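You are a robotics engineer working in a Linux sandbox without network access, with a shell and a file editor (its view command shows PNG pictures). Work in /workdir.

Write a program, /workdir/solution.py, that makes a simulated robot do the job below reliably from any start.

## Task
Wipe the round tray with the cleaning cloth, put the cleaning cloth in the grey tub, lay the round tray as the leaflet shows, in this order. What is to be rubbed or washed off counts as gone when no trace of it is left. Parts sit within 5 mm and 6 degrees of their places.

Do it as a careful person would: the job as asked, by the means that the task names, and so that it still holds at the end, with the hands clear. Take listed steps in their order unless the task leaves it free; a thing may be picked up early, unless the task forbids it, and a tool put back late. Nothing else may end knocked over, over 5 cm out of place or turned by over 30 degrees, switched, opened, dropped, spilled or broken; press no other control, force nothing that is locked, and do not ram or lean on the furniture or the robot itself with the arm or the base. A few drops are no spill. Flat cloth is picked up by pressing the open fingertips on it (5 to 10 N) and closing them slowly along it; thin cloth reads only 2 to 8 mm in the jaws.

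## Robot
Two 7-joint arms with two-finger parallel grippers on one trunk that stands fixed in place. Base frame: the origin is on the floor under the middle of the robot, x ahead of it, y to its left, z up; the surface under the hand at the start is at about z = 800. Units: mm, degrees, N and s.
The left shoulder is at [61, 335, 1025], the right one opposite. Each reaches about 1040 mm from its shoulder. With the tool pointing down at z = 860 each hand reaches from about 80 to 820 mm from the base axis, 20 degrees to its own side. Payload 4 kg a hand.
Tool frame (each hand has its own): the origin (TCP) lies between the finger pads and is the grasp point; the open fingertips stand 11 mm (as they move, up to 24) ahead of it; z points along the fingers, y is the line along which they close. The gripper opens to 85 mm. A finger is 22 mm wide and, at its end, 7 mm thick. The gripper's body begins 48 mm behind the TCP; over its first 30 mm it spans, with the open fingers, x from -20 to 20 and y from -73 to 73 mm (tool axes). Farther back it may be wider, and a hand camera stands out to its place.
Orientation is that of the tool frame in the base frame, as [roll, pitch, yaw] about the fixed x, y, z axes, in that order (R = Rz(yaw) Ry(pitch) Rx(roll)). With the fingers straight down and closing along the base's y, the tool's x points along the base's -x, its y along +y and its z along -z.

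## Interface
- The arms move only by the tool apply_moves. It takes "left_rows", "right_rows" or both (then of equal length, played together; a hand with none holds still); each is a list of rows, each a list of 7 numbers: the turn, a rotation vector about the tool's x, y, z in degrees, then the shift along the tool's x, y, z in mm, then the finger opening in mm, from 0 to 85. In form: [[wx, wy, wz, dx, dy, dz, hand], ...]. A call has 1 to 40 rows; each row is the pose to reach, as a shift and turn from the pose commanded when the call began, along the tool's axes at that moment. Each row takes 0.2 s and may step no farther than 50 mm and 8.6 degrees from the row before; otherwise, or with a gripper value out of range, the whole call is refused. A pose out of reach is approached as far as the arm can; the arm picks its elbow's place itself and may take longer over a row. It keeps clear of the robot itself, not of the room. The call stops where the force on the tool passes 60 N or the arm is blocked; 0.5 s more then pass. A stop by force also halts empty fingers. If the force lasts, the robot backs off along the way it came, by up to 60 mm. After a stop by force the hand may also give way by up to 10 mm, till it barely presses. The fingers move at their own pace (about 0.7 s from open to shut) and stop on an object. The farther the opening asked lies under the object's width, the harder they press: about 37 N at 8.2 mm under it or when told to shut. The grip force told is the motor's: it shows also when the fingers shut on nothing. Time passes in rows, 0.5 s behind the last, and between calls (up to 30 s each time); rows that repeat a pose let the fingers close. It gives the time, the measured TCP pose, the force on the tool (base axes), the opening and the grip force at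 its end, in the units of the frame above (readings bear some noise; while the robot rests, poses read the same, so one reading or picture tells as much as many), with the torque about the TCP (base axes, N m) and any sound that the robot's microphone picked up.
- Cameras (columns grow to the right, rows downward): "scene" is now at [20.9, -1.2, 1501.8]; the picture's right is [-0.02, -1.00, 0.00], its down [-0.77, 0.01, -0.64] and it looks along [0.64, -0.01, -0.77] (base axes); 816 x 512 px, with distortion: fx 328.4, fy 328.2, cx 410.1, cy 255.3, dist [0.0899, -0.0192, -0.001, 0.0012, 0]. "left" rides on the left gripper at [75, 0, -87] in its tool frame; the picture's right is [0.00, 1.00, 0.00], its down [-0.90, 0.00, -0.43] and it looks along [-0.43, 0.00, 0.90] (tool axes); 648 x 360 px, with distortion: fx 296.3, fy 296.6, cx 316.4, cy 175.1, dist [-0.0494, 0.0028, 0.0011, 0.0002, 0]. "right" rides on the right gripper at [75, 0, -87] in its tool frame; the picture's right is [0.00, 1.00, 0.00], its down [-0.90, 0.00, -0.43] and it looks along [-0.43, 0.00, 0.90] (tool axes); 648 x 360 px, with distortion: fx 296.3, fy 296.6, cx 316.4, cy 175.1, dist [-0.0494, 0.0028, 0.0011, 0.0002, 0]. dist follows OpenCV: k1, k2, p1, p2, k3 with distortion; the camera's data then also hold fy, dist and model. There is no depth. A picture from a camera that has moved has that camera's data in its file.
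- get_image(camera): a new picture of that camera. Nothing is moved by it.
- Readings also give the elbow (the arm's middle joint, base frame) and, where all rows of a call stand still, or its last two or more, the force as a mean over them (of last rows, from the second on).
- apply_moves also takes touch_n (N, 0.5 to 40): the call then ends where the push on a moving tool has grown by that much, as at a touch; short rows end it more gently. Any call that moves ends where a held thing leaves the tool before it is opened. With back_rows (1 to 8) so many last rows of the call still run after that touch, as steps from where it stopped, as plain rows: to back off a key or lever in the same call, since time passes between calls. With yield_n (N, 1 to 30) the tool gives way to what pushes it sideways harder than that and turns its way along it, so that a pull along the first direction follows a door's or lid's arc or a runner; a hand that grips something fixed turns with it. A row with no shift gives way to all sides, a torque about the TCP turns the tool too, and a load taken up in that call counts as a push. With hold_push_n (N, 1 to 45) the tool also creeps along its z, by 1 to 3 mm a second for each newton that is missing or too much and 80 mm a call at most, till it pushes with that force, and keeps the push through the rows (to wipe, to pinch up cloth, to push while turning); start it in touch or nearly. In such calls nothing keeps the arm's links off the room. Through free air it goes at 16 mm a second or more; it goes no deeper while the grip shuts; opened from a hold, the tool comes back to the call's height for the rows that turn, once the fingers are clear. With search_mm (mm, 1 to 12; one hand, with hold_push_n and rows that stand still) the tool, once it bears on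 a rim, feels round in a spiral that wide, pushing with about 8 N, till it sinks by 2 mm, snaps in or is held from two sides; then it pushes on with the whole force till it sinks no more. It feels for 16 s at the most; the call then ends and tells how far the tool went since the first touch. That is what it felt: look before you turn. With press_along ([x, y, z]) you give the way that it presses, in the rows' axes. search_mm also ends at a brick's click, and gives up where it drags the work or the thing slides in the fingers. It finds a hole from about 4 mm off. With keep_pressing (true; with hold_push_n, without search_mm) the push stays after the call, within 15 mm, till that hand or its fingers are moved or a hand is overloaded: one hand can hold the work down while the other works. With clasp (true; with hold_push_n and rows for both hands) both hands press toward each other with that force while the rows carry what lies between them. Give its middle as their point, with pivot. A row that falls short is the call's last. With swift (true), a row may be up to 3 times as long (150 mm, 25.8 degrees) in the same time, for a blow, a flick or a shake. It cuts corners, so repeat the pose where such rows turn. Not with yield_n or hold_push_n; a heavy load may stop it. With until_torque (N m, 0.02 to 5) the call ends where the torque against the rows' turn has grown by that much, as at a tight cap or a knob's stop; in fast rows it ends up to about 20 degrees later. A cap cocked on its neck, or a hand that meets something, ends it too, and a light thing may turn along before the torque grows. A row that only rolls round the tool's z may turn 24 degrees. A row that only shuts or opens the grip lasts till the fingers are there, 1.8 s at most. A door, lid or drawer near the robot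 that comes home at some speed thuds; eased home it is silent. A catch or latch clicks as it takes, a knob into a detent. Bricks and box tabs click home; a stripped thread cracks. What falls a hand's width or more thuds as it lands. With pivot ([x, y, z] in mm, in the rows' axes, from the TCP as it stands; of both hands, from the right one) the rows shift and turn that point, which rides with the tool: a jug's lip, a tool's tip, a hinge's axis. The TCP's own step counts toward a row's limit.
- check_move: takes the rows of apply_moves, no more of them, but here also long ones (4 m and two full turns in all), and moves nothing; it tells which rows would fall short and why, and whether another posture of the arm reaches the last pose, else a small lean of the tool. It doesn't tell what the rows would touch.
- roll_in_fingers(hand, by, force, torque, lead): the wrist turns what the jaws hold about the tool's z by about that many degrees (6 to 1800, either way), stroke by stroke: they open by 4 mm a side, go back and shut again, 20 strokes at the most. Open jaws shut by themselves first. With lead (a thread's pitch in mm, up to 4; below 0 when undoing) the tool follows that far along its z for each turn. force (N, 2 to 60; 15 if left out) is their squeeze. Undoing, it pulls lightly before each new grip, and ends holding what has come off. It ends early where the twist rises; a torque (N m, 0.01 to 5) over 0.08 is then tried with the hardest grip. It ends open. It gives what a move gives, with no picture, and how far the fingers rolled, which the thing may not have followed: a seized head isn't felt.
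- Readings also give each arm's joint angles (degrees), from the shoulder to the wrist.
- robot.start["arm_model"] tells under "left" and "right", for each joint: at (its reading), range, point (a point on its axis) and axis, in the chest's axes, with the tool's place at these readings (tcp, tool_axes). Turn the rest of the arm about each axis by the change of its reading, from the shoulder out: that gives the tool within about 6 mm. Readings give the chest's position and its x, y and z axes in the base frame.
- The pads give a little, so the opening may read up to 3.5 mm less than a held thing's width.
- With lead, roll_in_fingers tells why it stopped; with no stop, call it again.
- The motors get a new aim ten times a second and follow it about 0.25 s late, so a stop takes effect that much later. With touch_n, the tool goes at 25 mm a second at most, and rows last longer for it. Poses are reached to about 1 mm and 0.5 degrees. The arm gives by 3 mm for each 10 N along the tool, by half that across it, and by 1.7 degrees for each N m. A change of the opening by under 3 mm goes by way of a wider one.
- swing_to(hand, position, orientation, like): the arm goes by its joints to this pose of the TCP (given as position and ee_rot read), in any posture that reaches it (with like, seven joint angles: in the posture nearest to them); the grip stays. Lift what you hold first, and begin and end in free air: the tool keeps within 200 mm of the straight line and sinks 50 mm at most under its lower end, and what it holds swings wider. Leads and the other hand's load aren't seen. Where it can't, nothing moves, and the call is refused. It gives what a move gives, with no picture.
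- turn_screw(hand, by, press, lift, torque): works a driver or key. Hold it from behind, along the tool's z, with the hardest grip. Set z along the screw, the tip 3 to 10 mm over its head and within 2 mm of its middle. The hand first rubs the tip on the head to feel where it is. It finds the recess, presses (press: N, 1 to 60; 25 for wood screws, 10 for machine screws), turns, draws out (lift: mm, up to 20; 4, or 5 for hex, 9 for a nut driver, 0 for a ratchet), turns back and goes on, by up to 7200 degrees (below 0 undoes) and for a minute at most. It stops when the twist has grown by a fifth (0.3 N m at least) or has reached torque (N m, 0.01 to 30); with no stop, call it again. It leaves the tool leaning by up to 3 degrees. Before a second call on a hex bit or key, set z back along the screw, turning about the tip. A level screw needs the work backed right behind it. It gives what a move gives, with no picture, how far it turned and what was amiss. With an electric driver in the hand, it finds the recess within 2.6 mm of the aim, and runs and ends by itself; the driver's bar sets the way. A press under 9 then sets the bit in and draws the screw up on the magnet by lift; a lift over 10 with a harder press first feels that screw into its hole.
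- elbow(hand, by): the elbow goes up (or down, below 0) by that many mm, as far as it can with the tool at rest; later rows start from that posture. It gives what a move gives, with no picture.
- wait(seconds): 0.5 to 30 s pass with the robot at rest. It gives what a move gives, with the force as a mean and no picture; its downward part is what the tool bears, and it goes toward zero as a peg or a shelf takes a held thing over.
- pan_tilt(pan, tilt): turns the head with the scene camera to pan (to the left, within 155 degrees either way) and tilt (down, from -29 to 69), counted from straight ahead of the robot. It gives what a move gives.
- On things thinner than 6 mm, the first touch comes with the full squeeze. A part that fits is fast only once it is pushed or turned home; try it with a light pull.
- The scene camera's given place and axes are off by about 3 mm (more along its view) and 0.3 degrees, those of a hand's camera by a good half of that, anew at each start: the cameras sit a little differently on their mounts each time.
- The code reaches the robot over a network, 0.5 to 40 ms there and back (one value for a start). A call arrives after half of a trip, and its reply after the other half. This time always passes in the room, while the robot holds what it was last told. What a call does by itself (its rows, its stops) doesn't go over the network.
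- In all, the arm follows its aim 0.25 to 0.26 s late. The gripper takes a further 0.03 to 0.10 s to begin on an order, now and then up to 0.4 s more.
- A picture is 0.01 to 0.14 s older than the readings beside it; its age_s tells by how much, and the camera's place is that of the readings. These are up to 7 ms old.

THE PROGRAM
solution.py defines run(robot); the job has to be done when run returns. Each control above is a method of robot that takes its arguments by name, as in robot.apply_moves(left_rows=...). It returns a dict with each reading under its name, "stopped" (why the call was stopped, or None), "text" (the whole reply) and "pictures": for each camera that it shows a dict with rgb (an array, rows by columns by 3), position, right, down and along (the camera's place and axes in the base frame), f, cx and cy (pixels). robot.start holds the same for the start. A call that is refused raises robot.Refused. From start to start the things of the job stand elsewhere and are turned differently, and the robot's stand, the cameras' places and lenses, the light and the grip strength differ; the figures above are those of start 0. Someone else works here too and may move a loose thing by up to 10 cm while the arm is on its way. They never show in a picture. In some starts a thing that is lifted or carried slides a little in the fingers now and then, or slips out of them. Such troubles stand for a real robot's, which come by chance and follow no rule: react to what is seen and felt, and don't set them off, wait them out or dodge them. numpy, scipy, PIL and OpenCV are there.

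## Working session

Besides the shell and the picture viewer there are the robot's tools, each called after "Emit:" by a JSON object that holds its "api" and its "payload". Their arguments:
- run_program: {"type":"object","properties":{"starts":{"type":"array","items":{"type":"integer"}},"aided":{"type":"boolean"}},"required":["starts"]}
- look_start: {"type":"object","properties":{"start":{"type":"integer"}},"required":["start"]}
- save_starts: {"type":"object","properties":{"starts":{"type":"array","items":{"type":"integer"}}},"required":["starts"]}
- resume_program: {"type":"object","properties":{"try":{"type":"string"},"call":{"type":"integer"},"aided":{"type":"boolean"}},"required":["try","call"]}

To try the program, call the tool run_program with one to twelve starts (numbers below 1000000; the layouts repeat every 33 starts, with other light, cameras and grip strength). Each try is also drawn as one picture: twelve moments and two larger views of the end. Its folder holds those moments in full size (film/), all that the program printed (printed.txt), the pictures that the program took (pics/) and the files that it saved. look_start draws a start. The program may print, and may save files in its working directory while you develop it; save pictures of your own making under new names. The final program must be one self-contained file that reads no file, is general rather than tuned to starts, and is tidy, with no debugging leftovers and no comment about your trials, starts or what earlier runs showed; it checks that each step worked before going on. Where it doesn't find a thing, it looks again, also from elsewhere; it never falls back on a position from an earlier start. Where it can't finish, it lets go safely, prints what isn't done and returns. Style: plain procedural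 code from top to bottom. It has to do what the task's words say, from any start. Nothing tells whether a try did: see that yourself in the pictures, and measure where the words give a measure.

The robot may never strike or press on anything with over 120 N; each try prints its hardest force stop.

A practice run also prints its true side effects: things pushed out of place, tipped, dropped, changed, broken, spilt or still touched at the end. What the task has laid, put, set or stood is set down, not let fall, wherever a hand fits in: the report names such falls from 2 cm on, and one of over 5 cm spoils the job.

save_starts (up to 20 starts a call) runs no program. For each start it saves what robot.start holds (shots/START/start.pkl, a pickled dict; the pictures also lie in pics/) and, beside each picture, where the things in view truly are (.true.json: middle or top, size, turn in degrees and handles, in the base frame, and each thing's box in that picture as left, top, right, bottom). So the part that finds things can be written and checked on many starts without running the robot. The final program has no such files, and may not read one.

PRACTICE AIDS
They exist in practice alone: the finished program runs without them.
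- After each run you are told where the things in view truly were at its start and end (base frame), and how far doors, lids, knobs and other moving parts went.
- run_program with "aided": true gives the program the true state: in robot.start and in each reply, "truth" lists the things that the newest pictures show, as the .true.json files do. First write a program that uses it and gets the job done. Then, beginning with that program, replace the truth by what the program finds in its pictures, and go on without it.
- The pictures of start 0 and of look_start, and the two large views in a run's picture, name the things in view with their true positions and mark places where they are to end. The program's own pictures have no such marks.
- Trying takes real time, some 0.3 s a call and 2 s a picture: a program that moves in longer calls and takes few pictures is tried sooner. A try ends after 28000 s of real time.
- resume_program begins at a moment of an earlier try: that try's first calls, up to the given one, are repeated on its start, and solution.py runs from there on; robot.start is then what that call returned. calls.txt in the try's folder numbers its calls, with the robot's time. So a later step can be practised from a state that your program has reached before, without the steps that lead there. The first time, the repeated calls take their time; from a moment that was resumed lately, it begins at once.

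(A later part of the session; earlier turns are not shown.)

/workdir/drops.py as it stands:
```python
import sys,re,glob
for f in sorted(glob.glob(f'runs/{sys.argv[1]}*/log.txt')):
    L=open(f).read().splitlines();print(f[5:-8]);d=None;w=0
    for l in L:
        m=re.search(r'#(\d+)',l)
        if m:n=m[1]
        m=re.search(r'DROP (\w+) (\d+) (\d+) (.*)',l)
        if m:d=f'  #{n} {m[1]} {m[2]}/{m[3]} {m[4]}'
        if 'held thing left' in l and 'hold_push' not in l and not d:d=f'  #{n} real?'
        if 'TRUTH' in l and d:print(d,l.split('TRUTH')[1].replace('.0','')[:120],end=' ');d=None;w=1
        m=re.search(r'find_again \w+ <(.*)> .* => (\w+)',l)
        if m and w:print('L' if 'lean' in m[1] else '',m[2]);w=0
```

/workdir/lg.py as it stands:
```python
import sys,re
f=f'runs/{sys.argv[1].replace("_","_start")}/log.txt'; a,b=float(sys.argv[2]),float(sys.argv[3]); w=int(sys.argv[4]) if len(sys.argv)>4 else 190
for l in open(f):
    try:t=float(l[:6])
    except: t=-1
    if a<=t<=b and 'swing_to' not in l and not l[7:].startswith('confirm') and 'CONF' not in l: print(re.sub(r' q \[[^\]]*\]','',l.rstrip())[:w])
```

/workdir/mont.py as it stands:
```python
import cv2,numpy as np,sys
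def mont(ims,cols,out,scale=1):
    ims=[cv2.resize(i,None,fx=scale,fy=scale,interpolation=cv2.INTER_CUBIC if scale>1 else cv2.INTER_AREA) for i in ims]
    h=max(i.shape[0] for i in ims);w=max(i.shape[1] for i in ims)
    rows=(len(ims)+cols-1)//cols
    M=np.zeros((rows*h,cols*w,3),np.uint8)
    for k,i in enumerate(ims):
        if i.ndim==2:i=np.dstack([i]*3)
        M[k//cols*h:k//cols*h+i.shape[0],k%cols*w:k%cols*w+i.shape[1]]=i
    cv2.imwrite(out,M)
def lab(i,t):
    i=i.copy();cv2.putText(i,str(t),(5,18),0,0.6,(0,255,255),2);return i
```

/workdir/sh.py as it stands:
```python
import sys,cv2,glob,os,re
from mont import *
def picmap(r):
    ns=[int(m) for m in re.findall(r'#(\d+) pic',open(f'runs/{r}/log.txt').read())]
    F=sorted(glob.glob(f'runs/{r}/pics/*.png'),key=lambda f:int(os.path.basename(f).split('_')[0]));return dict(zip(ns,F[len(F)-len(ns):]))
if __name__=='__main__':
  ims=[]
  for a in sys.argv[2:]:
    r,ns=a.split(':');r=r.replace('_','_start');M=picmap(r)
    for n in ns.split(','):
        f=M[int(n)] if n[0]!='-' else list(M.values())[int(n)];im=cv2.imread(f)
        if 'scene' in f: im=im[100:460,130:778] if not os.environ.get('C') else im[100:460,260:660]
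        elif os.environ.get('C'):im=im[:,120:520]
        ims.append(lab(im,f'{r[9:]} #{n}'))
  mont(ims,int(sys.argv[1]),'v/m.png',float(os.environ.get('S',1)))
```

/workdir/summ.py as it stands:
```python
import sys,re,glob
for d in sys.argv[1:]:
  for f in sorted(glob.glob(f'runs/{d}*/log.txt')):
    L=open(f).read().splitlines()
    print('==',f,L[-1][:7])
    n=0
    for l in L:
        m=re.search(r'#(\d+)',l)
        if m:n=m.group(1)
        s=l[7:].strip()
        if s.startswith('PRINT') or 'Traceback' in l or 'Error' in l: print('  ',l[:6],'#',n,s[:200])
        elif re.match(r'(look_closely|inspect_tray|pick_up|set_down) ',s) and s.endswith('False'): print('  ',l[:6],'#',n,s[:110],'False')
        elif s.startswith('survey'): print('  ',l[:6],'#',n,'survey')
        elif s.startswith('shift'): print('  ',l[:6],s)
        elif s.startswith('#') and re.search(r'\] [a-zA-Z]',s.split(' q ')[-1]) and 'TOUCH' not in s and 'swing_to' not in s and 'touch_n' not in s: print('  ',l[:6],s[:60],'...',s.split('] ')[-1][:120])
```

Emit:
{"api": "run_program", "payload": {"starts": [215,209,199,203,212,218,226,100,105,117], "aided": true}}

```text
start 215: the program ran to its end; ended at 1064 s after 617 calls; force stops 0; side effects: none; picture: runs/020_start215/film.png
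truly, at the start (base frame, mm): cleaning cloth middle [686.0, -46.0, 818.0]; round tray middle [692.0, -45.0, 815.0], turned -90.0 degrees; cloth tub top [365.0, -91.0, 804.0], turned -87.0 degrees; coaster middle [339.0, 180.0, 810.0], turned -90.0 degrees; tooth beaker middle [347.0, 267.0, 848.0], turned 105.0 degrees; coaster middle [329.0, 80.0, 810.0], turned 16.0 degrees; tooth beaker middle [452.0, 95.0, 848.0], turned 41.0 degrees; oblong soap dish middle [339.0, 355.0, 810.0], turned -90.0 degrees; wrapped soap middle [522.0, 247.0, 811.0], turned 152.0 degrees; cotton pad jar middle [377.0, 509.0, 830.0], turned -44.0 degrees; jar lid middle [435.0, 307.0, 819.0], turned -115.0 degrees; grey tub middle [365.0, -91.0, 827.0], turned -87.0 degrees; steel service tray middle [385.0, 225.0, 807.0], turned -90.0 degrees
truly, at the end (base frame, mm): cleaning cloth middle [366.0, -92.0, 817.0]; round tray middle [692.0, -45.0, 815.0], turned -90.0 degrees; cloth tub top [365.0, -91.0, 804.0], turned -87.0 degrees; coaster middle [743.0, -92.0, 811.0], turned -58.0 degrees; tooth beaker middle [744.0, -90.0, 854.0], turned -48.0 degrees; coaster middle [742.0, 2.0, 811.0], turned 4.0 degrees; tooth beaker middle [743.0, 4.0, 854.0], turned 58.0 degrees; oblong soap dish middle [644.0, -5.0, 811.0], turned -90.0 degrees; wrapped soap middle [643.0, -5.0, 821.0], turned -89.0 degrees; cotton pad jar middle [643.0, -100.0, 835.0], turned -164.0 degrees; jar lid middle [642.0, -100.0, 873.0], turned -140.0 degrees
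truly, parts that move: amenity box lid turns from 0 (shut) to 100 (open) degrees: -0 at the start, -0 to -0 on the way, -0 at the end; towel ring turns from 0 (shut) to 100 (open) degrees: 0 at the start, 0 to 0 on the way, 0 at the end; right cupboard door turns from 0 (shut) to 100 (open) degrees: 0 at the start, 0 to 0 on the way, 0 at the end; basin stopper slides from 0 (shut) to 13 (open) mm: 13 at the start, 13 to 13 on the way, 13 at the end; top drawer slides from 0 (shut) to 380 (open) mm: 0 at the start, 0 to 0 on the way, 0 at the end

start 209: the program ran to its end; ended at 664 s after 363 calls; force stops 0; side effects: none; picture: runs/020_start209/film.png
truly, at the start (base frame, mm): cleaning cloth middle [686.0, -46.0, 818.0]; round tray middle [692.0, -45.0, 815.0], turned -90.0 degrees; cloth tub top [410.0, -110.0, 804.0], turned -100.0 degrees; coaster middle [342.0, 192.0, 810.0], turned 53.0 degrees; tooth beaker middle [431.0, 180.0, 848.0], turned -90.0 degrees; coaster middle [339.0, 90.0, 810.0], turned -90.0 degrees; tooth beaker middle [450.0, 90.0, 848.0], turned -148.0 degrees; oblong soap dish middle [446.0, 269.0, 810.0], turned -106.0 degrees; wrapped soap middle [374.0, 369.0, 815.0], turned -83.0 degrees; cotton pad jar middle [528.0, 314.0, 830.0], turned 180.0 degrees; jar lid middle [464.0, 513.0, 815.0], turned -36.0 degrees; steel service tray middle [385.0, 225.0, 807.0], turned -90.0 degrees; grey tub middle [410.0, -110.0, 827.0], turned -100.0 degrees
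truly, at the end (base frame, mm): cleaning cloth middle [412.0, -113.0, 817.0]; round tray middle [692.0, -45.0, 815.0], turned -90.0 degrees; cloth tub top [410.0, -110.0, 804.0], turned -100.0 degrees; coaster middle [743.0, -91.0, 811.0], turned 16.0 degrees; tooth beaker middle [743.0, -91.0, 854.0], turned -141.0 degrees; coaster middle [742.0, 1.0, 811.0], turned -126.0 degrees; tooth beaker middle [742.0, 1.0, 854.0], turned -148.0 degrees; oblong soap dish middle [642.0, -5.0, 811.0], turned 90.0 degrees; wrapped soap middle [640.0, -5.0, 821.0], turned -90.0 degrees; cotton pad jar middle [642.0, -100.0, 835.0], turned 179.0 degrees; jar lid middle [641.0, -99.0, 873.0], turned -142.0 degrees
truly, parts that move: amenity box lid turns from 0 (shut) to 100 (open) degrees: -0 at the start, -0 to -0 on the way, -0 at the end; towel ring turns from 0 (shut) to 100 (open) degrees: 0 at the start, 0 to 0 on the way, 0 at the end; basin stopper slides from 0 (shut) to 13 (open) mm: 13 at the start, 13 to 13 on the way, 13 at the end; right cupboard door turns from 0 (shut) to 100 (open) degrees: 0 at the start, 0 to 0 on the way, 0 at the end; top drawer slides from 0 (shut) to 380 (open) mm: 0 at the start, 0 to 0 on the way, 0 at the end

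start 199: the program ran to its end; ended at 636 s after 357 calls; force stops 0; side effects: none; picture: runs/020_start199/film.png
truly, at the start (base frame, mm): cleaning cloth middle [686.0, -96.0, 818.0]; round tray middle [692.0, -95.0, 815.0], turned -90.0 degrees; cloth tub top [359.0, -157.0, 804.0], turned -91.0 degrees; coaster middle [335.0, 117.0, 810.0], turned -89.0 degrees; tooth beaker middle [439.0, 189.0, 848.0], turned 175.0 degrees; coaster middle [397.0, 28.0, 810.0], turned 135.0 degrees; tooth beaker middle [525.0, 103.0, 844.0], turned 82.0 degrees; oblong soap dish middle [332.0, 292.0, 810.0], turned -89.0 degrees; wrapped soap middle [343.0, 208.0, 815.0], turned -1.0 degrees; cotton pad jar middle [448.0, 299.0, 834.0], turned -4.0 degrees; jar lid middle [437.0, 411.0, 815.0], turned 82.0 degrees; steel service tray middle [380.0, 163.0, 807.0], turned -89.0 degrees; grey tub middle [359.0, -157.0, 827.0], turned -91.0 degrees
truly, at the end (base frame, mm): cleaning cloth middle [360.0, -160.0, 816.0]; round tray middle [692.0, -95.0, 815.0], turned -90.0 degrees; cloth tub top [359.0, -157.0, 804.0], turned -91.0 degrees; coaster middle [741.0, -141.0, 811.0], turned -137.0 degrees; tooth beaker middle [743.0, -49.0, 854.0], turned 34.0 degrees; coaster middle [742.0, -48.0, 811.0], turned 111.0 degrees; tooth beaker middle [743.0, -141.0, 854.0], turned 45.0 degrees; oblong soap dish middle [642.0, -54.0, 811.0], turned -90.0 degrees; wrapped soap middle [642.0, -55.0, 821.0], turned -91.0 degrees; cotton pad jar middle [643.0, -151.0, 835.0], turned -53.0 degrees; jar lid middle [644.0, -151.0, 873.0], turned 22.0 degrees; grey tub middle [359.0, -157.0, 827.0], turned -91.0 degrees
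truly, parts that move: amenity box lid turns from 0 (shut) to 100 (open) degrees: -0 at the start, -0 to -0 on the way, -0 at the end; towel ring turns from 0 (shut) to 100 (open) degrees: 0 at the start, 0 to 0 on the way, 0 at the end; basin stopper slides from 0 (shut) to 13 (open) mm: 13 at the start, 13 to 13 on the way, 13 at the end; right cupboard door turns from 0 (shut) to 100 (open) degrees: 0 at the start, 0 to 0 on the way, 0 at the end; top drawer slides from 0 (shut) to 380 (open) mm: 0 at the start, 0 to 0 on the way, 0 at the end

start 203: the program ran to its end; ended at 569 s after 318 calls; force stops 0; side effects: none; picture: runs/020_start203/film.png
truly, at the start (base frame, mm): cleaning cloth middle [736.0, -196.0, 818.0]; round tray middle [742.0, -195.0, 815.0], turned -90.0 degrees; cloth tub top [439.0, -243.0, 804.0], turned -93.0 degrees; coaster middle [579.0, 25.0, 806.0], turned 55.0 degrees; tooth beaker middle [481.0, 30.0, 848.0], turned -90.0 degrees; coaster middle [389.0, -60.0, 810.0], turned -90.0 degrees; tooth beaker middle [481.0, -60.0, 848.0], turned -90.0 degrees; oblong soap dish middle [389.0, 205.0, 810.0], turned -90.0 degrees; wrapped soap middle [405.0, 29.0, 815.0], turned -61.0 degrees; cotton pad jar middle [448.0, 108.0, 834.0], turned 174.0 degrees; jar lid middle [365.0, 315.0, 815.0], turned 26.0 degrees; grey tub middle [439.0, -243.0, 827.0], turned -93.0 degrees; steel service tray middle [435.0, 75.0, 807.0], turned -90.0 degrees
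truly, at the end (base frame, mm): cleaning cloth middle [441.0, -244.0, 817.0]; round tray middle [742.0, -195.0, 815.0], turned -90.0 degrees; cloth tub top [439.0, -243.0, 804.0], turned -93.0 degrees; coaster middle [792.0, -149.0, 811.0], turned -29.0 degrees; tooth beaker middle [791.0, -148.0, 854.0], turned -92.0 degrees; coaster middle [792.0, -241.0, 811.0], turned -54.0 degrees; tooth beaker middle [793.0, -240.0, 854.0], turned -82.0 degrees; oblong soap dish middle [692.0, -154.0, 811.0], turned -90.0 degrees; wrapped soap middle [690.0, -155.0, 821.0], turned -91.0 degrees; cotton pad jar middle [692.0, -249.0, 835.0], turned 102.0 degrees; jar lid middle [691.0, -250.0, 873.0], turned -33.0 degrees; grey tub middle [439.0, -243.0, 827.0], turned -93.0 degrees; squeegee middle [653.0, 718.0, 812.0], turned 90.0 degrees
truly, parts that move: amenity box lid turns from 0 (shut) to 100 (open) degrees: -0 at the start, -0 to -0 on the way, -0 at the end; towel ring turns from 0 (shut) to 100 (open) degrees: 0 at the start, 0 to 0 on the way, 0 at the end; basin stopper slides from 0 (shut) to 13 (open) mm: 13 at the start, 13 to 13 on the way, 13 at the end

start 212: the program ran to its end; ended at 885 s after 501 calls; force stops 0; side effects: none; picture: runs/020_start212/film.png
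truly, at the start (base frame, mm): cleaning cloth middle [686.0, -96.0, 818.0]; round tray middle [692.0, -95.0, 815.0], turned -90.0 degrees; cloth tub top [370.0, -171.0, 804.0], turned -84.0 degrees; coaster middle [339.0, 130.0, 810.0], turned -90.0 degrees; tooth beaker middle [431.0, 130.0, 848.0], turned -90.0 degrees; coaster middle [320.0, 45.0, 810.0], turned -159.0 degrees; tooth beaker middle [431.0, 40.0, 848.0], turned -90.0 degrees; oblong soap dish middle [454.0, 464.0, 806.0], turned 128.0 degrees; wrapped soap middle [363.0, 272.0, 815.0], turned 105.0 degrees; cotton pad jar middle [431.0, 305.0, 834.0], turned -90.0 degrees; jar lid middle [515.0, 240.0, 815.0], turned -100.0 degrees; grey tub middle [370.0, -171.0, 827.0], turned -84.0 degrees; steel service tray middle [385.0, 175.0, 807.0], turned -90.0 degrees
truly, at the end (base frame, mm): cleaning cloth middle [372.0, -171.0, 817.0]; round tray middle [692.0, -95.0, 815.0], turned -90.0 degrees; cloth tub top [370.0, -171.0, 804.0], turned -84.0 degrees; coaster middle [745.0, -50.0, 811.0], turned -32.0 degrees; tooth beaker middle [741.0, -49.0, 854.0], turned 11.0 degrees; coaster middle [742.0, -141.0, 811.0], turned -135.0 degrees; tooth beaker middle [742.0, -140.0, 854.0], turned -133.0 degrees; oblong soap dish middle [643.0, -54.0, 811.0], turned -90.0 degrees; wrapped soap middle [642.0, -54.0, 821.0], turned -90.0 degrees; cotton pad jar middle [641.0, -150.0, 835.0], turned -125.0 degrees; jar lid middle [641.0, -151.0, 873.0], turned -99.0 degrees; grey tub middle [370.0, -171.0, 827.0], turned -84.0 degrees
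truly, parts that move: amenity box lid turns from 0 (shut) to 100 (open) degrees: -0 at the start, -0 to -0 on the way, -0 at the end; towel ring turns from 0 (shut) to 100 (open) degrees: 0 at the start, 0 to 0 on the way, 0 at the end; right cupboard door turns from 0 (shut) to 100 (open) degrees: 0 at the start, 0 to 0 on the way, 0 at the end; basin stopper slides from 0 (shut) to 13 (open) mm: 13 at the start, 13 to 13 on the way, 13 at the end; top drawer slides from 0 (shut) to 380 (open) mm: 0 at the start, 0 to 0 on the way, 0 at the end

start 218: the program ran to its end; ended at 622 s after 341 calls; force stops 0; side effects: none; picture: runs/020_start218/film.png
truly, at the start (base frame, mm): cleaning cloth middle [686.0, -146.0, 818.0]; round tray middle [692.0, -145.0, 815.0], turned -90.0 degrees; cloth tub top [409.0, -191.0, 804.0], turned -88.0 degrees; coaster middle [437.0, 77.0, 810.0], turned -169.0 degrees; tooth beaker middle [518.0, 70.0, 844.0], turned 90.0 degrees; coaster middle [321.0, 25.0, 810.0], turned 132.0 degrees; tooth beaker middle [447.0, -9.0, 848.0], turned 81.0 degrees; oblong soap dish middle [339.0, 255.0, 810.0], turned -90.0 degrees; wrapped soap middle [343.0, 132.0, 815.0], turned 45.0 degrees; cotton pad jar middle [514.0, 181.0, 830.0], turned -36.0 degrees; jar lid middle [412.0, 273.0, 819.0], turned 75.0 degrees; steel service tray middle [385.0, 125.0, 807.0], turned -90.0 degrees; grey tub middle [409.0, -191.0, 827.0], turned -88.0 degrees
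truly, at the end (base frame, mm): cleaning cloth middle [410.0, -193.0, 817.0]; round tray middle [692.0, -145.0, 815.0], turned -90.0 degrees; cloth tub top [409.0, -191.0, 804.0], turned -88.0 degrees; coaster middle [743.0, -98.0, 811.0], turned -84.0 degrees; tooth beaker middle [744.0, -191.0, 854.0], turned 60.0 degrees; coaster middle [743.0, -191.0, 811.0], turned 108.0 degrees; tooth beaker middle [742.0, -98.0, 854.0], turned 112.0 degrees; oblong soap dish middle [642.0, -105.0, 811.0], turned -90.0 degrees; wrapped soap middle [641.0, -106.0, 821.0], turned -91.0 degrees; cotton pad jar middle [643.0, -200.0, 835.0], turned -72.0 degrees; jar lid middle [642.0, -200.0, 873.0], turned 3.0 degrees; grey tub middle [409.0, -191.0, 827.0], turned -88.0 degrees; squeegee middle [603.0, 768.0, 812.0], turned 90.0 degrees
truly, parts that move: amenity box lid turns from 0 (shut) to 100 (open) degrees: -0 at the start, -0 to -0 on the way, -0 at the end; towel ring turns from 0 (shut) to 100 (open) degrees: 0 at the start, 0 to 0 on the way, 0 at the end; basin stopper slides from 0 (shut) to 13 (open) mm: 13 at the start, 13 to 13 on the way, 13 at the end; right cupboard door turns from 0 (shut) to 100 (open) degrees: 0 at the start, 0 to 0 on the way, 0 at the end

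start 226: the program ran to its end; ended at 865 s after 482 calls; force stops 0; side effects: none; picture: runs/020_start226/film.png
truly, at the start (base frame, mm): cleaning cloth middle [736.0, -246.0, 818.0]; round tray middle [742.0, -245.0, 815.0], turned -90.0 degrees; cloth tub top [450.0, -308.0, 804.0], turned -84.0 degrees; coaster middle [495.0, -74.0, 810.0], turned -28.0 degrees; tooth beaker middle [564.0, 155.0, 844.0], turned 6.0 degrees; coaster middle [380.0, -116.0, 810.0], turned 171.0 degrees; tooth beaker middle [575.0, 61.0, 844.0], turned 5.0 degrees; oblong soap dish middle [389.0, 155.0, 810.0], turned -90.0 degrees; wrapped soap middle [389.0, 63.0, 815.0], turned -90.0 degrees; cotton pad jar middle [560.0, 270.0, 830.0], turned 175.0 degrees; jar lid middle [481.0, 65.0, 819.0], turned -90.0 degrees; grey tub middle [450.0, -308.0, 827.0], turned -84.0 degrees; steel service tray middle [435.0, 25.0, 807.0], turned -90.0 degrees
truly, at the end (base frame, mm): cleaning cloth middle [452.0, -310.0, 817.0]; round tray middle [742.0, -245.0, 815.0], turned -90.0 degrees; cloth tub top [450.0, -308.0, 804.0], turned -84.0 degrees; coaster middle [791.0, -290.0, 811.0], turned -43.0 degrees; tooth beaker middle [792.0, -289.0, 854.0], turned -42.0 degrees; coaster middle [792.0, -198.0, 811.0], turned 39.0 degrees; tooth beaker middle [793.0, -197.0, 854.0], turned -71.0 degrees; oblong soap dish middle [692.0, -204.0, 811.0], turned -90.0 degrees; wrapped soap middle [692.0, -205.0, 821.0], turned -90.0 degrees; cotton pad jar middle [692.0, -300.0, 835.0], turned 115.0 degrees; jar lid middle [692.0, -299.0, 873.0], turned -101.0 degrees; grey tub middle [450.0, -308.0, 827.0], turned -84.0 degrees; squeegee middle [653.0, 668.0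, 812.0], turned 90.0 degrees
truly, parts that move: amenity box lid turns from 0 (shut) to 100 (open) degrees: -0 at the start, -0 to -0 on the way, -0 at the end; towel ring turns from 0 (shut) to 100 (open) degrees: 0 at the start, 0 to 0 on the way, 0 at the end; basin stopper slides from 0 (shut) to 13 (open) mm: 13 at the start, 13 to 13 on the way, 13 at the end

start 100: the program ran to its end; ended at 676 s after 388 calls; force stops 0; side effects: none; picture: runs/020_start100/film.png
truly, at the start (base frame, mm): cleaning cloth middle [686.0, -96.0, 818.0]; round tray middle [692.0, -95.0, 815.0], turned -90.0 degrees; cloth tub top [359.0, -157.0, 804.0], turned -91.0 degrees; coaster middle [335.0, 117.0, 810.0], turned -89.0 degrees; tooth beaker middle [439.0, 189.0, 848.0], turned 175.0 degrees; coaster middle [397.0, 28.0, 810.0], turned 135.0 degrees; tooth beaker middle [525.0, 103.0, 844.0], turned 82.0 degrees; oblong soap dish middle [332.0, 292.0, 810.0], turned -89.0 degrees; wrapped soap middle [343.0, 208.0, 815.0], turned -1.0 degrees; cotton pad jar middle [448.0, 299.0, 834.0], turned -4.0 degrees; jar lid middle [437.0, 411.0, 815.0], turned 82.0 degrees; steel service tray middle [380.0, 163.0, 807.0], turned -89.0 degrees; grey tub middle [359.0, -157.0, 827.0], turned -91.0 degrees
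truly, at the end (base frame, mm): cleaning cloth middle [361.0, -160.0, 817.0]; round tray middle [692.0, -95.0, 815.0], turned -90.0 degrees; cloth tub top [359.0, -157.0, 804.0], turned -91.0 degrees; coaster middle [743.0, -141.0, 811.0], turned -110.0 degrees; tooth beaker middle [744.0, -47.0, 854.0], turned 104.0 degrees; coaster middle [743.0, -48.0, 811.0], turned 111.0 degrees; tooth beaker middle [744.0, -140.0, 854.0], turned 69.0 degrees; oblong soap dish middle [643.0, -53.0, 811.0], turned -90.0 degrees; wrapped soap middle [643.0, -55.0, 821.0], turned -90.0 degrees; cotton pad jar middle [642.0, -150.0, 835.0], turned -53.0 degrees; jar lid middle [643.0, -150.0, 873.0], turned 21.0 degrees; grey tub middle [359.0, -157.0, 827.0], turned -91.0 degrees
truly, parts that move: amenity box lid turns from 0 (shut) to 100 (open) degrees: -0 at the start, -0 to -0 on the way, -0 at the end; towel ring turns from 0 (shut) to 100 (open) degrees: 0 at the start, 0 to 0 on the way, 0 at the end; basin stopper slides from 0 (shut) to 13 (open) mm: 13 at the start, 13 to 13 on the way, 13 at the end; right cupboard door turns from 0 (shut) to 100 (open) degrees: 0 at the start, 0 to 0 on the way, 0 at the end; top drawer slides from 0 (shut) to 380 (open) mm: 0 at the start, 0 to 0 on the way, 0 at the end

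start 105: the program ran to its end; ended at 977 s after 573 calls; force stops 0; side effects: none; picture: runs/020_start105/film.png
truly, at the start (base frame, mm): cleaning cloth middle [736.0, -196.0, 818.0]; round tray middle [742.0, -195.0, 815.0], turned -90.0 degrees; cloth tub top [490.0, -277.0, 804.0], turned -91.0 degrees; coaster middle [389.0, 30.0, 810.0], turned -90.0 degrees; tooth beaker middle [481.0, 30.0, 848.0], turned -90.0 degrees; coaster middle [371.0, -50.0, 810.0], turned 89.0 degrees; tooth beaker middle [496.0, -55.0, 848.0], turned 41.0 degrees; oblong soap dish middle [423.0, 207.0, 810.0], turned -14.0 degrees; wrapped soap middle [389.0, 113.0, 815.0], turned -90.0 degrees; cotton pad jar middle [528.0, 406.0, 830.0], turned -12.0 degrees; jar lid middle [564.0, 172.0, 815.0], turned -148.0 degrees; grey tub middle [490.0, -277.0, 827.0], turned -91.0 degrees; steel service tray middle [435.0, 75.0, 807.0], turned -90.0 degrees; towel ring middle [260.0, -250.0, 670.0], turned to 0.0 degrees (shut 0.0, open 100.0)
truly, at the end (base frame, mm): cleaning cloth middle [492.0, -277.0, 817.0]; round tray middle [742.0, -195.0, 815.0], turned -90.0 degrees; cloth tub top [490.0, -277.0, 804.0], turned -91.0 degrees; coaster middle [792.0, -147.0, 811.0], turned -91.0 degrees; tooth beaker middle [794.0, -240.0, 854.0], turned 169.0 degrees; coaster middle [793.0, -241.0, 811.0], turned 65.0 degrees; tooth beaker middle [793.0, -146.0, 854.0], turned 59.0 degrees; oblong soap dish middle [693.0, -154.0, 811.0], turned 90.0 degrees; wrapped soap middle [693.0, -153.0, 821.0], turned -90.0 degrees; cotton pad jar middle [691.0, -251.0, 835.0], turned -92.0 degrees; jar lid middle [691.0, -251.0, 873.0], turned -149.0 degrees; grey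 tub middle [490.0, -277.0, 827.0], turned -91.0 degrees; squeegee middle [653.0, 718.0, 812.0], turned 90.0 degrees
truly, parts that move: towel ring turns from 0 (shut) to 100 (open) degrees: 0 at the start, 0 to 0 on the way, 0 at the end; amenity box lid turns from 0 (shut) to 100 (open) degrees: -0 at the start, -0 to -0 on the way, -0 at the end; right cupboard door turns from 0 (shut) to 100 (open) degrees: 0 at the start, 0 to 0 on the way, 0 at the end; basin stopper slides from 0 (shut) to 13 (open) mm: 13 at the start, 13 to 13 on the way, 13 at the end; top drawer slides from 0 (shut) to 380 (open) mm: 0 at the start, 0 to 0 on the way, 0 at the end

start 117: the program ran to its end; ended at 657 s after 376 calls; force stops 0; side effects: none; picture: runs/020_start117/film.png
truly, at the start (base frame, mm): cleaning cloth middle [686.0, -96.0, 818.0]; round tray middle [692.0, -95.0, 815.0], turned -90.0 degrees; cloth tub top [421.0, -156.0, 804.0], turned -100.0 degrees; coaster middle [339.0, 130.0, 810.0], turned -90.0 degrees; tooth beaker middle [431.0, 130.0, 848.0], turned -90.0 degrees; coaster middle [525.0, 150.0, 806.0], turned 17.0 degrees; tooth beaker middle [402.0, 18.0, 848.0], turned 50.0 degrees; oblong soap dish middle [328.0, 424.0, 806.0], turned -175.0 degrees; wrapped soap middle [339.0, 213.0, 815.0], turned -90.0 degrees; cotton pad jar middle [378.0, 307.0, 834.0], turned -66.0 degrees; jar lid middle [528.0, 289.0, 815.0], turned -149.0 degrees; grey tub middle [421.0, -156.0, 827.0], turned -100.0 degrees; steel service tray middle [385.0, 175.0, 807.0], turned -90.0 degrees
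truly, at the end (base frame, mm): cleaning cloth middle [423.0, -158.0, 817.0]; round tray middle [692.0, -95.0, 815.0], turned -90.0 degrees; cloth tub top [421.0, -156.0, 804.0], turned -100.0 degrees; coaster middle [741.0, -140.0, 811.0], turned -152.0 degrees; tooth beaker middle [741.0, -140.0, 854.0], turned -150.0 degrees; coaster middle [741.0, -49.0, 811.0], turned 100.0 degrees; tooth beaker middle [741.0, -48.0, 854.0], turned 56.0 degrees; oblong soap dish middle [643.0, -54.0, 811.0], turned 90.0 degrees; wrapped soap middle [644.0, -54.0, 821.0], turned -90.0 degrees; cotton pad jar middle [643.0, -150.0, 835.0], turned -139.0 degrees; jar lid middle [643.0, -150.0, 873.0], turned 177.0 degrees; grey tub middle [421.0, -156.0, 827.0], turned -100.0 degrees
truly, parts that move: amenity box lid turns from 0 (shut) to 100 (open) degrees: -0 at the start, -0 to -0 on the way, -0 at the end; towel ring turns from 0 (shut) to 100 (open) degrees: 0 at the start, 0 to 0 on the way, 0 at the end; basin stopper slides from 0 (shut) to 13 (open) mm: 13 at the start, 13 to 13 on the way, 13 at the end; right cupboard door turns from 0 (shut) to 100 (open) degrees: 0 at the start, 0 to 0 on the way, 0 at the end; top drawer slides from 0 (shut) to 380 (open) mm: 0 at the start, 0 to 0 on the way, 0 at the end
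```

```bash
cd /workdir; cp -r src src_v6; sed -i 's/L=open(f).read().splitlines();print(f\[5:-8\]);d=None/L=open(f).read().splitlines();print(f[5:-8]);d=None;w=0/' drops.py; python drops.py 020 | cut -c1-150; python summ.py 020 | grep -v shift | cut -c1-170
```

```text
020_start100
  #170 beaker 2/27 [435.  161.2 917.8]  beaker[440, 187, 848]t0 beaker[525, 103, 844]t0  True
  #197 beaker 20/24 [ 699.9 -103.4  932.1]  beaker[764, -100, 831]t87 beaker[525, 103, 844]t0 L False
  #333 real?  beaker[420, 112, 848]t0 beaker[744, -140, 854]t0  True
020_start105
  #212 beaker 19/23 [ 752.2 -198.6  931.4]  beaker[792, -156, 842]t87 beaker[496, -55, 848]t0 L False
  #319 real?  beaker[394, 8, 830]t87 beaker[496, -55, 848]t0 L False
  #385 beaker 5/18 [572.  -89.4 944.2]  beaker[481, 68, 848]t0 beaker[464, -65, 830]t87 L False
  #509 real?  soap[413, 71, 815]t0  True
  #535 real?  soap[433, 31, 815]t0  True
020_start117
  #255 beaker 9/20 [488.3  13.9 930.3]  beaker[431, 130, 848]t0 beaker[407, 32, 848]t0  True
  #280 beaker 6/20 [498.3  12.9 931.7]  beaker[431, 130, 848]t0 beaker[457, 32, 848]t0 L False
020_start199
  #198 beaker 6/27 [435.4  78.  919.3]  beaker[425, 118, 848]t0 beaker[525, 103, 844]t0 L False
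  #238 beaker 15/22 [662.2 -69.7 931.4]  beaker[584, -121, 844]t63 beaker[525, 103, 844]t0 L False
020_start203
  #169 beaker 13/23 [714.9 -67.  943.7]  beaker[647, 27, 826]t87 beaker[481, -60, 848]t0 L False
  #239 beaker 3/18 [522.7 -78.  927.5]  beaker[388, 138, 848]t0 beaker[485, -59, 848]t0  True
020_start209
  #203 beaker 15/27 [627.9 108.  944.2]  beaker[605, 132, 844]t0 beaker[450, 90, 848]t0  True
  #228 beaker 3/14 [616.9  93.9 944.1]  beaker[605, 130, 844]t0 beaker[450, 90, 848]t0 L False
020_start212
  #246 beaker 15/18 [ 715.2 -109.7  932.7]  beaker[431, 130, 848]t0 beaker[765, -89, 834]t90 L False
  #361 beaker 15/23 [690.7  13.1 942.2]  beaker[690, -37, 831]t87 beaker[343, 166, 848]t0 L False
020_start215
  #262 beaker 12/28 [532.3 167.4 929.1]  beaker[584, 172, 826]t87 beaker[452, 95, 848]t0 L False
  #333 beaker 14/18 [694.6 -47.  934.8]  beaker[339, 94, 848]t0 beaker[754, -49, 831]t87 L False
020_start218
  #173 beaker 17/18 [ 742.2 -192.1  931.5]  beaker[518, 70, 844]t0 beaker[694, -105, 831]t87 L False
  #263 beaker 4/19 [581.5  43.6 928. ]  beaker[537, 65, 844]t0 beaker[363, 29, 848]t0  True
020_start226
  #202 beaker 21/22 [ 791.  -291.5  930.6]  beaker[564, 155, 844]t0 beaker[778, -268, 861]t0 L True
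  #277 real?  coaster[544, -36, 817]t21 coaster[792, -198, 811]t0 L True
  #359 beaker 10/22 [ 584.4 -150.6  943.7]  beaker[564, 155, 844]t0 beaker[581, 9, 826]t87 L False
== runs/020_start100/log.txt  676.2 
     33.0 # 16 survey
    316.6 # 170 set_down <plan right <beaker [438.6 187.4 804. ] y0.0 s0.63>->[ 743.4 -141.2  810. ] w57.6 take[439.4 186.8 88 False
    360.3 # 197 set_down <plan right <beaker [440.3 185.9 804. ] y-0.0 s0.86>->[ 743.4 -141.2  810. ] w57.6 take[439.6 186.  8 False
    369.7 # 207 look_closely <beaker [ 773.7 -157.2  852.5] y0.0 s0.27 lean[ 8.7 12.3] UPSET> => False False
    395.9 # 224 survey
    585.4 #333 r n22 [497.9  96.3 928.7] w 46.1 f [ 1.2 -2.1 -0.1] q [ ... stopped in row 7 (right hand): the held thing left the tool
    585.4 # 333 set_down <plan right <beaker [420.5 107.5 804. ] y0.0 s0.80>->[742.8 -49.  810. ] w57.6 take[420.1 107.  887.6 False
== runs/020_start105/log.txt  976.8 
     30.5 # 16 survey
    372.9 # 212 set_down <plan right <beaker [481.5  29.9 804. ] y0.0 s0.69>->[ 792.5 -240.3  810. ] w57.6 take[480.4  30.3 88 False
    383.3 # 222 look_closely <beaker [ 747.1 -123.5  821.8] y-0.0 s0.24 lean[-1.2 15.4] UPSET> => False False
    394.6 # 230 look_closely <coaster [ 791.3 -147.1  805. ] y-90.0 s0.66> => False False
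    394.6 # 230 inspect_tray . => False False
    469.6 # 267 survey
    561.9 #319 r n14 [397.5   9.5 908.6] w 41.0 f [ 0.3 -0.3  0.5] q [ ... stopped in row 7 (right hand): the held thing left the tool
    561.9 # 319 set_down <plan right <beaker [425.6 -35.2 823.8] y0.0 s0.78 lean[-59.3 -60.8] UPSET>->[482.4  58.4 804. ] w53. False
    573.7 # 329 look_closely <beaker [536.6   4.9 859.6] y0.0 s0.33 lean[  4.4 -27.3] UPSET> => False False
    597.3 # 344 survey
    676.6 # 385 set_down <plan right <beaker [495.7 -54.9 804. ] y0.0 s0.62>->[ 792.5 -240.3  810. ] w57.6 take[496.  -53.9 88 False
    686.6 # 395 look_closely <beaker [ 540.3 -150.7  860.4] y0.0 s0.26 lean[ 20.7 -27.6] UPSET> => False False
    733.4 # 423 survey
    878.2 #509 r n22 [456.3  -7.4 852.8] w 28.3 f [ 0.  -0.5  0.7] q [ ... stopped in row 8 (right hand): the held thing left the tool
    878.2 # 509 set_down <plan right <soap [389.1 112.7 804. ] y-89.8 s0.75>->[ 692.2 -154.2  810. ] w40 take[389.8 112.8 837. False
    917.6 #535 r n19 [477.2 -39.5 857.7] w 28.6 f [ 0.4 -0.4 -0.3] q [ ... stopped in row 8 (right hand): the held thing left the tool
    917.6 # 535 set_down <plan right <soap [412.7  71.3 804. ] y-90.2 s0.48>->[ 692.2 -154.2  810. ] w40 take[412.2  71.2 837. False
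== runs/020_start117/log.txt  656.6 
     32.7 # 16 survey
    246.2 # 129 pick_up <plan left <dish [327.2 424.  800. ] y-174.9 s0.82>->[416.3 302.9 804. ] w56 take[327.2 424.  821.8    False
    289.9 # 155 survey
    460.8 #255 r n9 [488.3  13.9 930.3] w 45.4 f [ 2.3 -2.5  1.2] q [  ... stopped in row 7 (right hand): the held thing left the tool
    460.8 # 255 set_down <plan right <beaker [402.1  16.8 804. ] y0.0 s0.72>->[ 741.6 -140.3  810. ] w57.6 take[401.9  18.3 88 False
    501.0 # 280 set_down <plan right <beaker [407.5  31.2 804. ] y0.0 s0.85>->[ 741.6 -140.3  810. ] w57.6 take[408.   31.3 88 False
    511.5 # 290 look_closely <beaker [438.3  55.4 808.8] y-0.0 s0.86 lean[16.2 13.4] UPSET> => False False
    534.5 # 303 survey
== runs/020_start199/log.txt  636.0 
     34.0 # 16 survey
    115.8 # 52 look_closely <beaker [754.2 -43.4 773.5] y-0.0 s0.62 lean[ 48.9 -29.4] UPSET> => False False
    136.3 # 65 survey
    380.9 # 198 set_down <plan right <beaker [438.6 188.7 804. ] y0.0 s0.60>->[ 742.1 -140.7  810. ] w57.6 take[439.7 189.3 88 False
    391.1 # 208 look_closely <beaker [428.3 160.1 814.1] y0.0 s0.84 lean[29.4 -2.3] UPSET> => False False
    415.8 # 223 survey
    446.0 # 238 set_down <plan right <beaker [424.9 118.6 804. ] y0.0 s0.67>->[ 742.1 -140.7  810. ] w57.6 take[424.7 118.4 88 False
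    456.0 # 248 look_closely <beaker [693.4 -22.  839.4] y0.0 s0.19 lean[-3.   6.6] UPSET> => False False
    479.0 # 263 survey
== runs/020_start203/log.txt  568.9 
     31.8 # 16 survey
    322.3 # 169 set_down <plan right <beaker [480.4  29.4 804. ] y0.0 s0.70>->[ 791.  -240.8  810. ] w57.6 take[480.7  29.6 88 False
    332.9 # 179 look_closely <beaker [ 754.4 -119.7  797.6] y0.0 s0.23 lean[5.  9.2] UPSET> => False False
    356.8 # 194 survey
    444.3 # 239 set_down <plan right <beaker [480.  -60.6 804. ] y0.0 s0.72>->[ 791.  -240.8  810. ] w57.6 take[479.9 -60.7 88 False
== runs/020_start209/log.txt  663.8 
     35.3 # 16 survey
    259.2 # 135 survey
    397.1 # 203 set_down <plan right <beaker [350.4 144.4 804. ] y0.0 s0.75>->[741.4 -91.8 810. ] w57.6 take[350.3 144.9 888.2 False
    432.3 # 228 set_down <plan right <beaker [603.6 130.4 800. ] y-0.0 s0.90>->[741.4 -91.8 810. ] w57.6 take[602.8 131.  883. False
    444.7 # 238 look_closely <beaker [606.6 164.9 807.2] y0.0 s0.90 lean[25.1 -2. ] UPSET> => False False
    467.6 # 251 survey
== runs/020_start212/log.txt  884.8 
     33.5 # 16 survey
    117.9 # 54 pick_up <plan right <jar [431.3 305.5 804. ] y0.0 s0.71>->[ 642.3 -149.6  805. ] w54 take[430.7 304.8 852.4  4 False
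    153.3 # 79 survey
    463.4 # 246 set_down <plan right <beaker [431.7  40.2 804. ] y0.0 s0.65>->[ 742.5 -140.5  810. ] w57.6 take[431.2  40.4 88 False
    473.9 # 256 look_closely <beaker [ 836.5 -191.3  841. ] y-0.0 s0.26 lean[ -5.2 -16.1] UPSET> => False False
    496.4 # 271 survey
    649.2 # 361 set_down <plan right <beaker [431.5 130.6 804. ] y0.0 s0.62>->[ 742.5 -140.5  810. ] w57.6 take[430.6 130.3 88 False
    659.3 # 371 look_closely <beaker [784.2   5.9 851.4] y-0.0 s0.25 lean[27.5 12.2] UPSET> => False False
    684.6 # 388 survey
== runs/020_start215/log.txt 1064.4 
     34.1 # 16 survey
    476.8 # 262 set_down <plan right <beaker [347.4 266.3 804. ] y0.0 s0.74>->[744.2 -91.7 810. ] w57.6 take[348.2 265.8 887.3 False
    487.1 # 272 look_closely <beaker [415.2   2.6 866.3] y0.0 s0.25 lean[-42.1  17. ] UPSET> => False False
    509.8 # 285 survey
    596.9 # 333 set_down <plan right <beaker [452.8  93.9 804. ] y0.0 s0.64>->[744.2 -91.7 810. ] w57.6 take[452.6  93.5 887.9 False
    606.7 # 343 look_closely <beaker [755.7  -0.2 852. ] y0.0 s0.22 lean[ -8.3 -12.1] UPSET> => False False
    629.7 # 360 survey
    709.6 # 404 pick_up <plan right <beaker [385.9 183.6 823.7] y0.0 s0.75 lean[-38.2 -76.2] UPSET>->[338.8 320.8 804. ] w53.5 False
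    722.9 # 415 look_closely <beaker [283.8 164.8 845.7] y0.0 s0.15 lean[-31.9  32.3] UPSET> => False False
    747.0 # 430 survey
    779.9 # 444 pick_up <plan right <beaker [386.1 183.8 824.3] y-0.0 s0.76 lean[-38.4 -76.8] UPSET>->[338.5 320.6 804. ] w55. False
    792.0 # 455 look_closely <beaker [409.7 177.2 869.5] y-0.0 s0.21 lean[ 41.5 -21. ] UPSET> => False False
    814.8 # 470 survey
== runs/020_start218/log.txt  622.5 
     31.1 # 16 survey
    328.6 # 173 set_down <plan right <beaker [447.2 -10.4 804. ] y0.0 s0.67>->[ 743.2 -192.   810. ] w57.6 take[446.5  -9.8 88 False
    338.8 # 183 look_closely <beaker [ 676.3 -192.3  871.6] y0.0 s0.29 lean[-39.5  -7.4] UPSET> => False False
    364.3 # 200 survey
    497.6 # 263 set_down <plan right <beaker [518.3  68.8 800. ] y0.0 s0.57>->[ 743.2 -192.   810. ] w57.6 take[517.6  69.1 88 False
== runs/020_start226/log.txt  865.2 
    105.0 # 42 survey
    399.1 # 202 set_down <plan right <beaker [575.   60.9 800. ] y0.0 s0.47>->[ 791.4 -290.9  810. ] w57.6 take[575.2  60.2 88 False
    515.3 #277 r n13 [608.2 -49.9 844.6] w 50.6 f [ 2.2 -1.6  2.5] q [ ... stopped in row 11 (right hand): the held thing left the tool
    515.3 # 277 set_down <plan right <coaster [448.8 -29.2 804. ] y0.0 s0.52>->[ 791.5 -290.2  805. ] w62.6 take[445.2 -30.2 8 False
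    660.4 # 359 set_down <plan right <beaker [ 385.6 -112.8  804. ] y0.0 s0.79>->[ 791.1 -289.3  810. ] w57.6 take[ 385.9 -112 False
    669.5 # 369 look_closely <beaker [ 520.3 -205.   844. ] y-0.0 s0.35 lean[29.8  0. ] UPSET> => False False
    689.1 # 382 survey
```

```bash
cd /workdir && grep SURVEY runs/020_start199/log.txt | head -1 | cut -c1-700; grep SURVEY runs/020_start226/log.txt | head -1| cut -c1-700; echo; python lg.py 020_215 695 712 220; echo; python lg.py 020_215 768 781 220; grep -E "^ *(709.6|779.9) " runs/020_start215/log.txt | grep -E "confirm|all_there" | cut -c1-150; grep -n "pic" runs/020_start226/log.txt | head -14 | tr '\n' ' '; grep -n "pic" runs/020_start199/log.txt | head -6 | tr '\n' ' '
```

```text
  34.0   SURVEY <lid [437.8 414.5 800. ] y0.0 s0.88> <soap [344.8 209.  804. ] y-1.2 s0.83> <beaker [440.8 189.5 804. ] y0.0 s0.59> <dish [332.8 294.5 804. ] y-87.6 s0.87> <jar [449.8 302.  804. ] y0.0 s0.87> <coaster [335.8 119.  804. ] y0.0 s0.83> <coaster [397.3  29.  804. ] y0.0 s0.70> <beaker [754.2 -43.4 773.5] y-0.0 s0.62 lean[ 48.9 -29.4] UPSET> <steel [381.  163.1 800. ] y-89.2 s0.52 lean[ 0. -0.]> <tub [ 359.6 -158.6  800. ] y-91.5 s0.57 lean[ 0. -0.]>
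 105.0   SURVEY <lid [478.4  64.6 804. ] y0.0 s0.90> <soap [388.4  61.6 804. ] y-90.6 s0.90> <beaker [572.9  61.6 800. ] y0.0 s0.47> <beaker [562.4 153.1 800. ] y0.0 s0.45> <dish [391.4 156.1 804. ] y-92.0 s0.80> <jar [559.4 270.1 800. ] y0.0 s0.81> <coaster [ 377.9 -115.4  804. ] y0.0 s0.59> <coaster [493.4 -73.4 804. ] y0.0 s0.57> <steel [434.   25.9 800. ] y-90.1 s0.68 lean[-0.  0.]> <tub [ 447.2 -307.   800. ] y-84.0 s0.58 lean[-0.  0.]>

 695.2   #394 r n9 [352.9 133.  950.8] w 85.0 f [-1.  -0.6 -0.4]
 695.2   #395 pic right
 696.3   #396 r n3 [379.6  63.7 950.9] w 85.0 f [ 0.7 -0.5  0.4]
 696.3   #397 pic right
 697.7   #398 r n4 [281.5 127.  951.5] w 85.0 f [ 0.8  0.3 -0.2]
 697.7   #399 pic right
 697.7   LEAN <beaker [385.9 183.6 823.7] y0.0 s0.75 lean[-38.2 -76.2] UPSET> beaker err [-0.3  0.2 -2.7] tilt 87 True
 697.7 measure_freely right <beaker [385.9 183.6 823.7] y0.0 s0.75 lean[-38.2 -76.2] UPSET> . => True
 697.7 look_closely <beaker [385.9 183.6 823.7] y0.0 s0.75 lean[-38.2 -76.2] UPSET> => True
 697.7 all_there . => True
 704.6   #400 r n16 [338.7 206.2 938.7] w 71.1 f [0.5 1.3 0.1]
 706.4   #401 r n1 touch_n=4 [338.8 205.7 904.7] w 71.1 f [-0.7 -0.3  0.2]
 706.4   #402 pic right
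 706.4 all_there . => True
 707.6   #403 r n1 touch_n=4 [338.3 207.2 889.1] w 71.1 f [-0.5  0.3 -0.8]
 709.6   #404 r n2 touch_n=4 [340.3 206.4 852. ] w 71.1 f [ 0.6 -0.1  0.4]
 709.6 pick_up <plan right <beaker [385.9 183.6 823.7] y0.0 s0.75 lean[-38.2 -76.2] UPSET>->[338.8 320.8 804. ] w53.5 take[339.2 207.  837.2 153.4 -40.2] put[336.  312.1 857.2  72.   45. ] c18.3 wide71.5> => False
 709.6 put_back right => None
 710.7   #405 r n3 [340.2 206.5 852.3] w 71.1 f [-0.9  0.   0.6]
 711.9   #406 r n3 [340.1 207.1 894.7] w 71.1 f [-0.6  0.   1.2]

 768.0   #438 r n4 [281.9 125.4 952. ] w 85.3 f [-0.5 -0.2  0.4]
 768.0   #439 pic right
 768.0   LEAN <beaker [386.1 183.8 824.3] y-0.0 s0.76 lean[-38.4 -76.8] UPSET> beaker err [-0.2  0.4 -2.6] tilt 87 True
 768.0 measure_freely right <beaker [386.1 183.8 824.3] y-0.0 s0.76 lean[-38.4 -76.8] UPSET> . => True
 768.0 look_closely <beaker [386.1 183.8 824.3] y-0.0 s0.76 lean[-38.4 -76.8] UPSET> => True
 768.0 all_there . => True
 775.9   #440 r n16 [322.8 218.4 939.7] w 73.2 f [-0.5 -0.8  0. ]
 777.7   #441 r n1 touch_n=4 [322.2 212.9 905.3] w 73.2 f [-0.1 -0.6  0.2]
 777.7   #442 pic right
 777.7 all_there . => True
 778.9   #443 r n1 touch_n=4 [324.4 215.3 890.3] w 73.2 f [1.  0.5 0.5]
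 779.9   #444 r n2 touch_n=4 [323.9 215.1 879.1] w 73.2 f [-0.1  0.4  0.6]
 779.9 pick_up <plan right <beaker [386.1 183.8 824.3] y-0.0 s0.76 lean[-38.4 -76.8] UPSET>->[338.5 320.6 804. ] w55.5 take[323.4 215.1 838.2 153.4 -40.9] put[335.7 312.1 874.9  72.   45. ] c10.9 wide73.5> => False
 779.9 put_back right => None
 781.0   #445 r n3 [323.8 215.2 879.2] w 73.2 f [0.7 0.1 0.1]
5:  16.0   #5 pic scene 7:  18.7   #7 pic right 12:  22.4   #10 pic scene 15:  24.3   #13 pic left 18:  28.5   #16 pic right 23:  55.5   #21 pic scene 26:  57.4   #24 pic left 29:  61.4   #27 pic right 31:  64.1   #29 pic right 36:  95.1   #34 pic scene 39:  97.3   #37 pic left 42: 102.3   #40 pic right 44: 105.0   #42 pic right 49: 130.4   #44 pic right 5:  17.6   #5 pic scene 7:  21.2   #7 pic right 12:  25.7   #10 pic scene 15:  27.8   #13 pic left 18:  34.0   #16 pic right 23:  57.5   #18 pic right 
```

```bash
cd /workdir && python sh.py 3 020_199:10,13,16 020_226:10,13,16; grep -E "#40[34] |#44[34] " runs/020_start215/log.txt | cut -c1-400
```

```text
 707.6   #403 r n1 touch_n=4 [338.3 207.2 889.1] w 71.1 f [-0.5  0.3 -0.8] q [ 76  57 -12  59  48  85  56] 
 709.6   #404 r n2 touch_n=4 [340.3 206.4 852. ] w 71.1 f [ 0.6 -0.1  0.4] q [ 76  60 -12  60  48  82  54] 
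 778.9   #443 r n1 touch_n=4 [324.4 215.3 890.3] w 73.2 f [1.  0.5 0.5] q [ 78  58 -12  56  48  87  57] 
 779.9   #444 r n2 touch_n=4 [323.9 215.1 879.1] w 73.2 f [-0.1  0.4  0.6] q [ 78  59 -12  57  47  86  56] 
```

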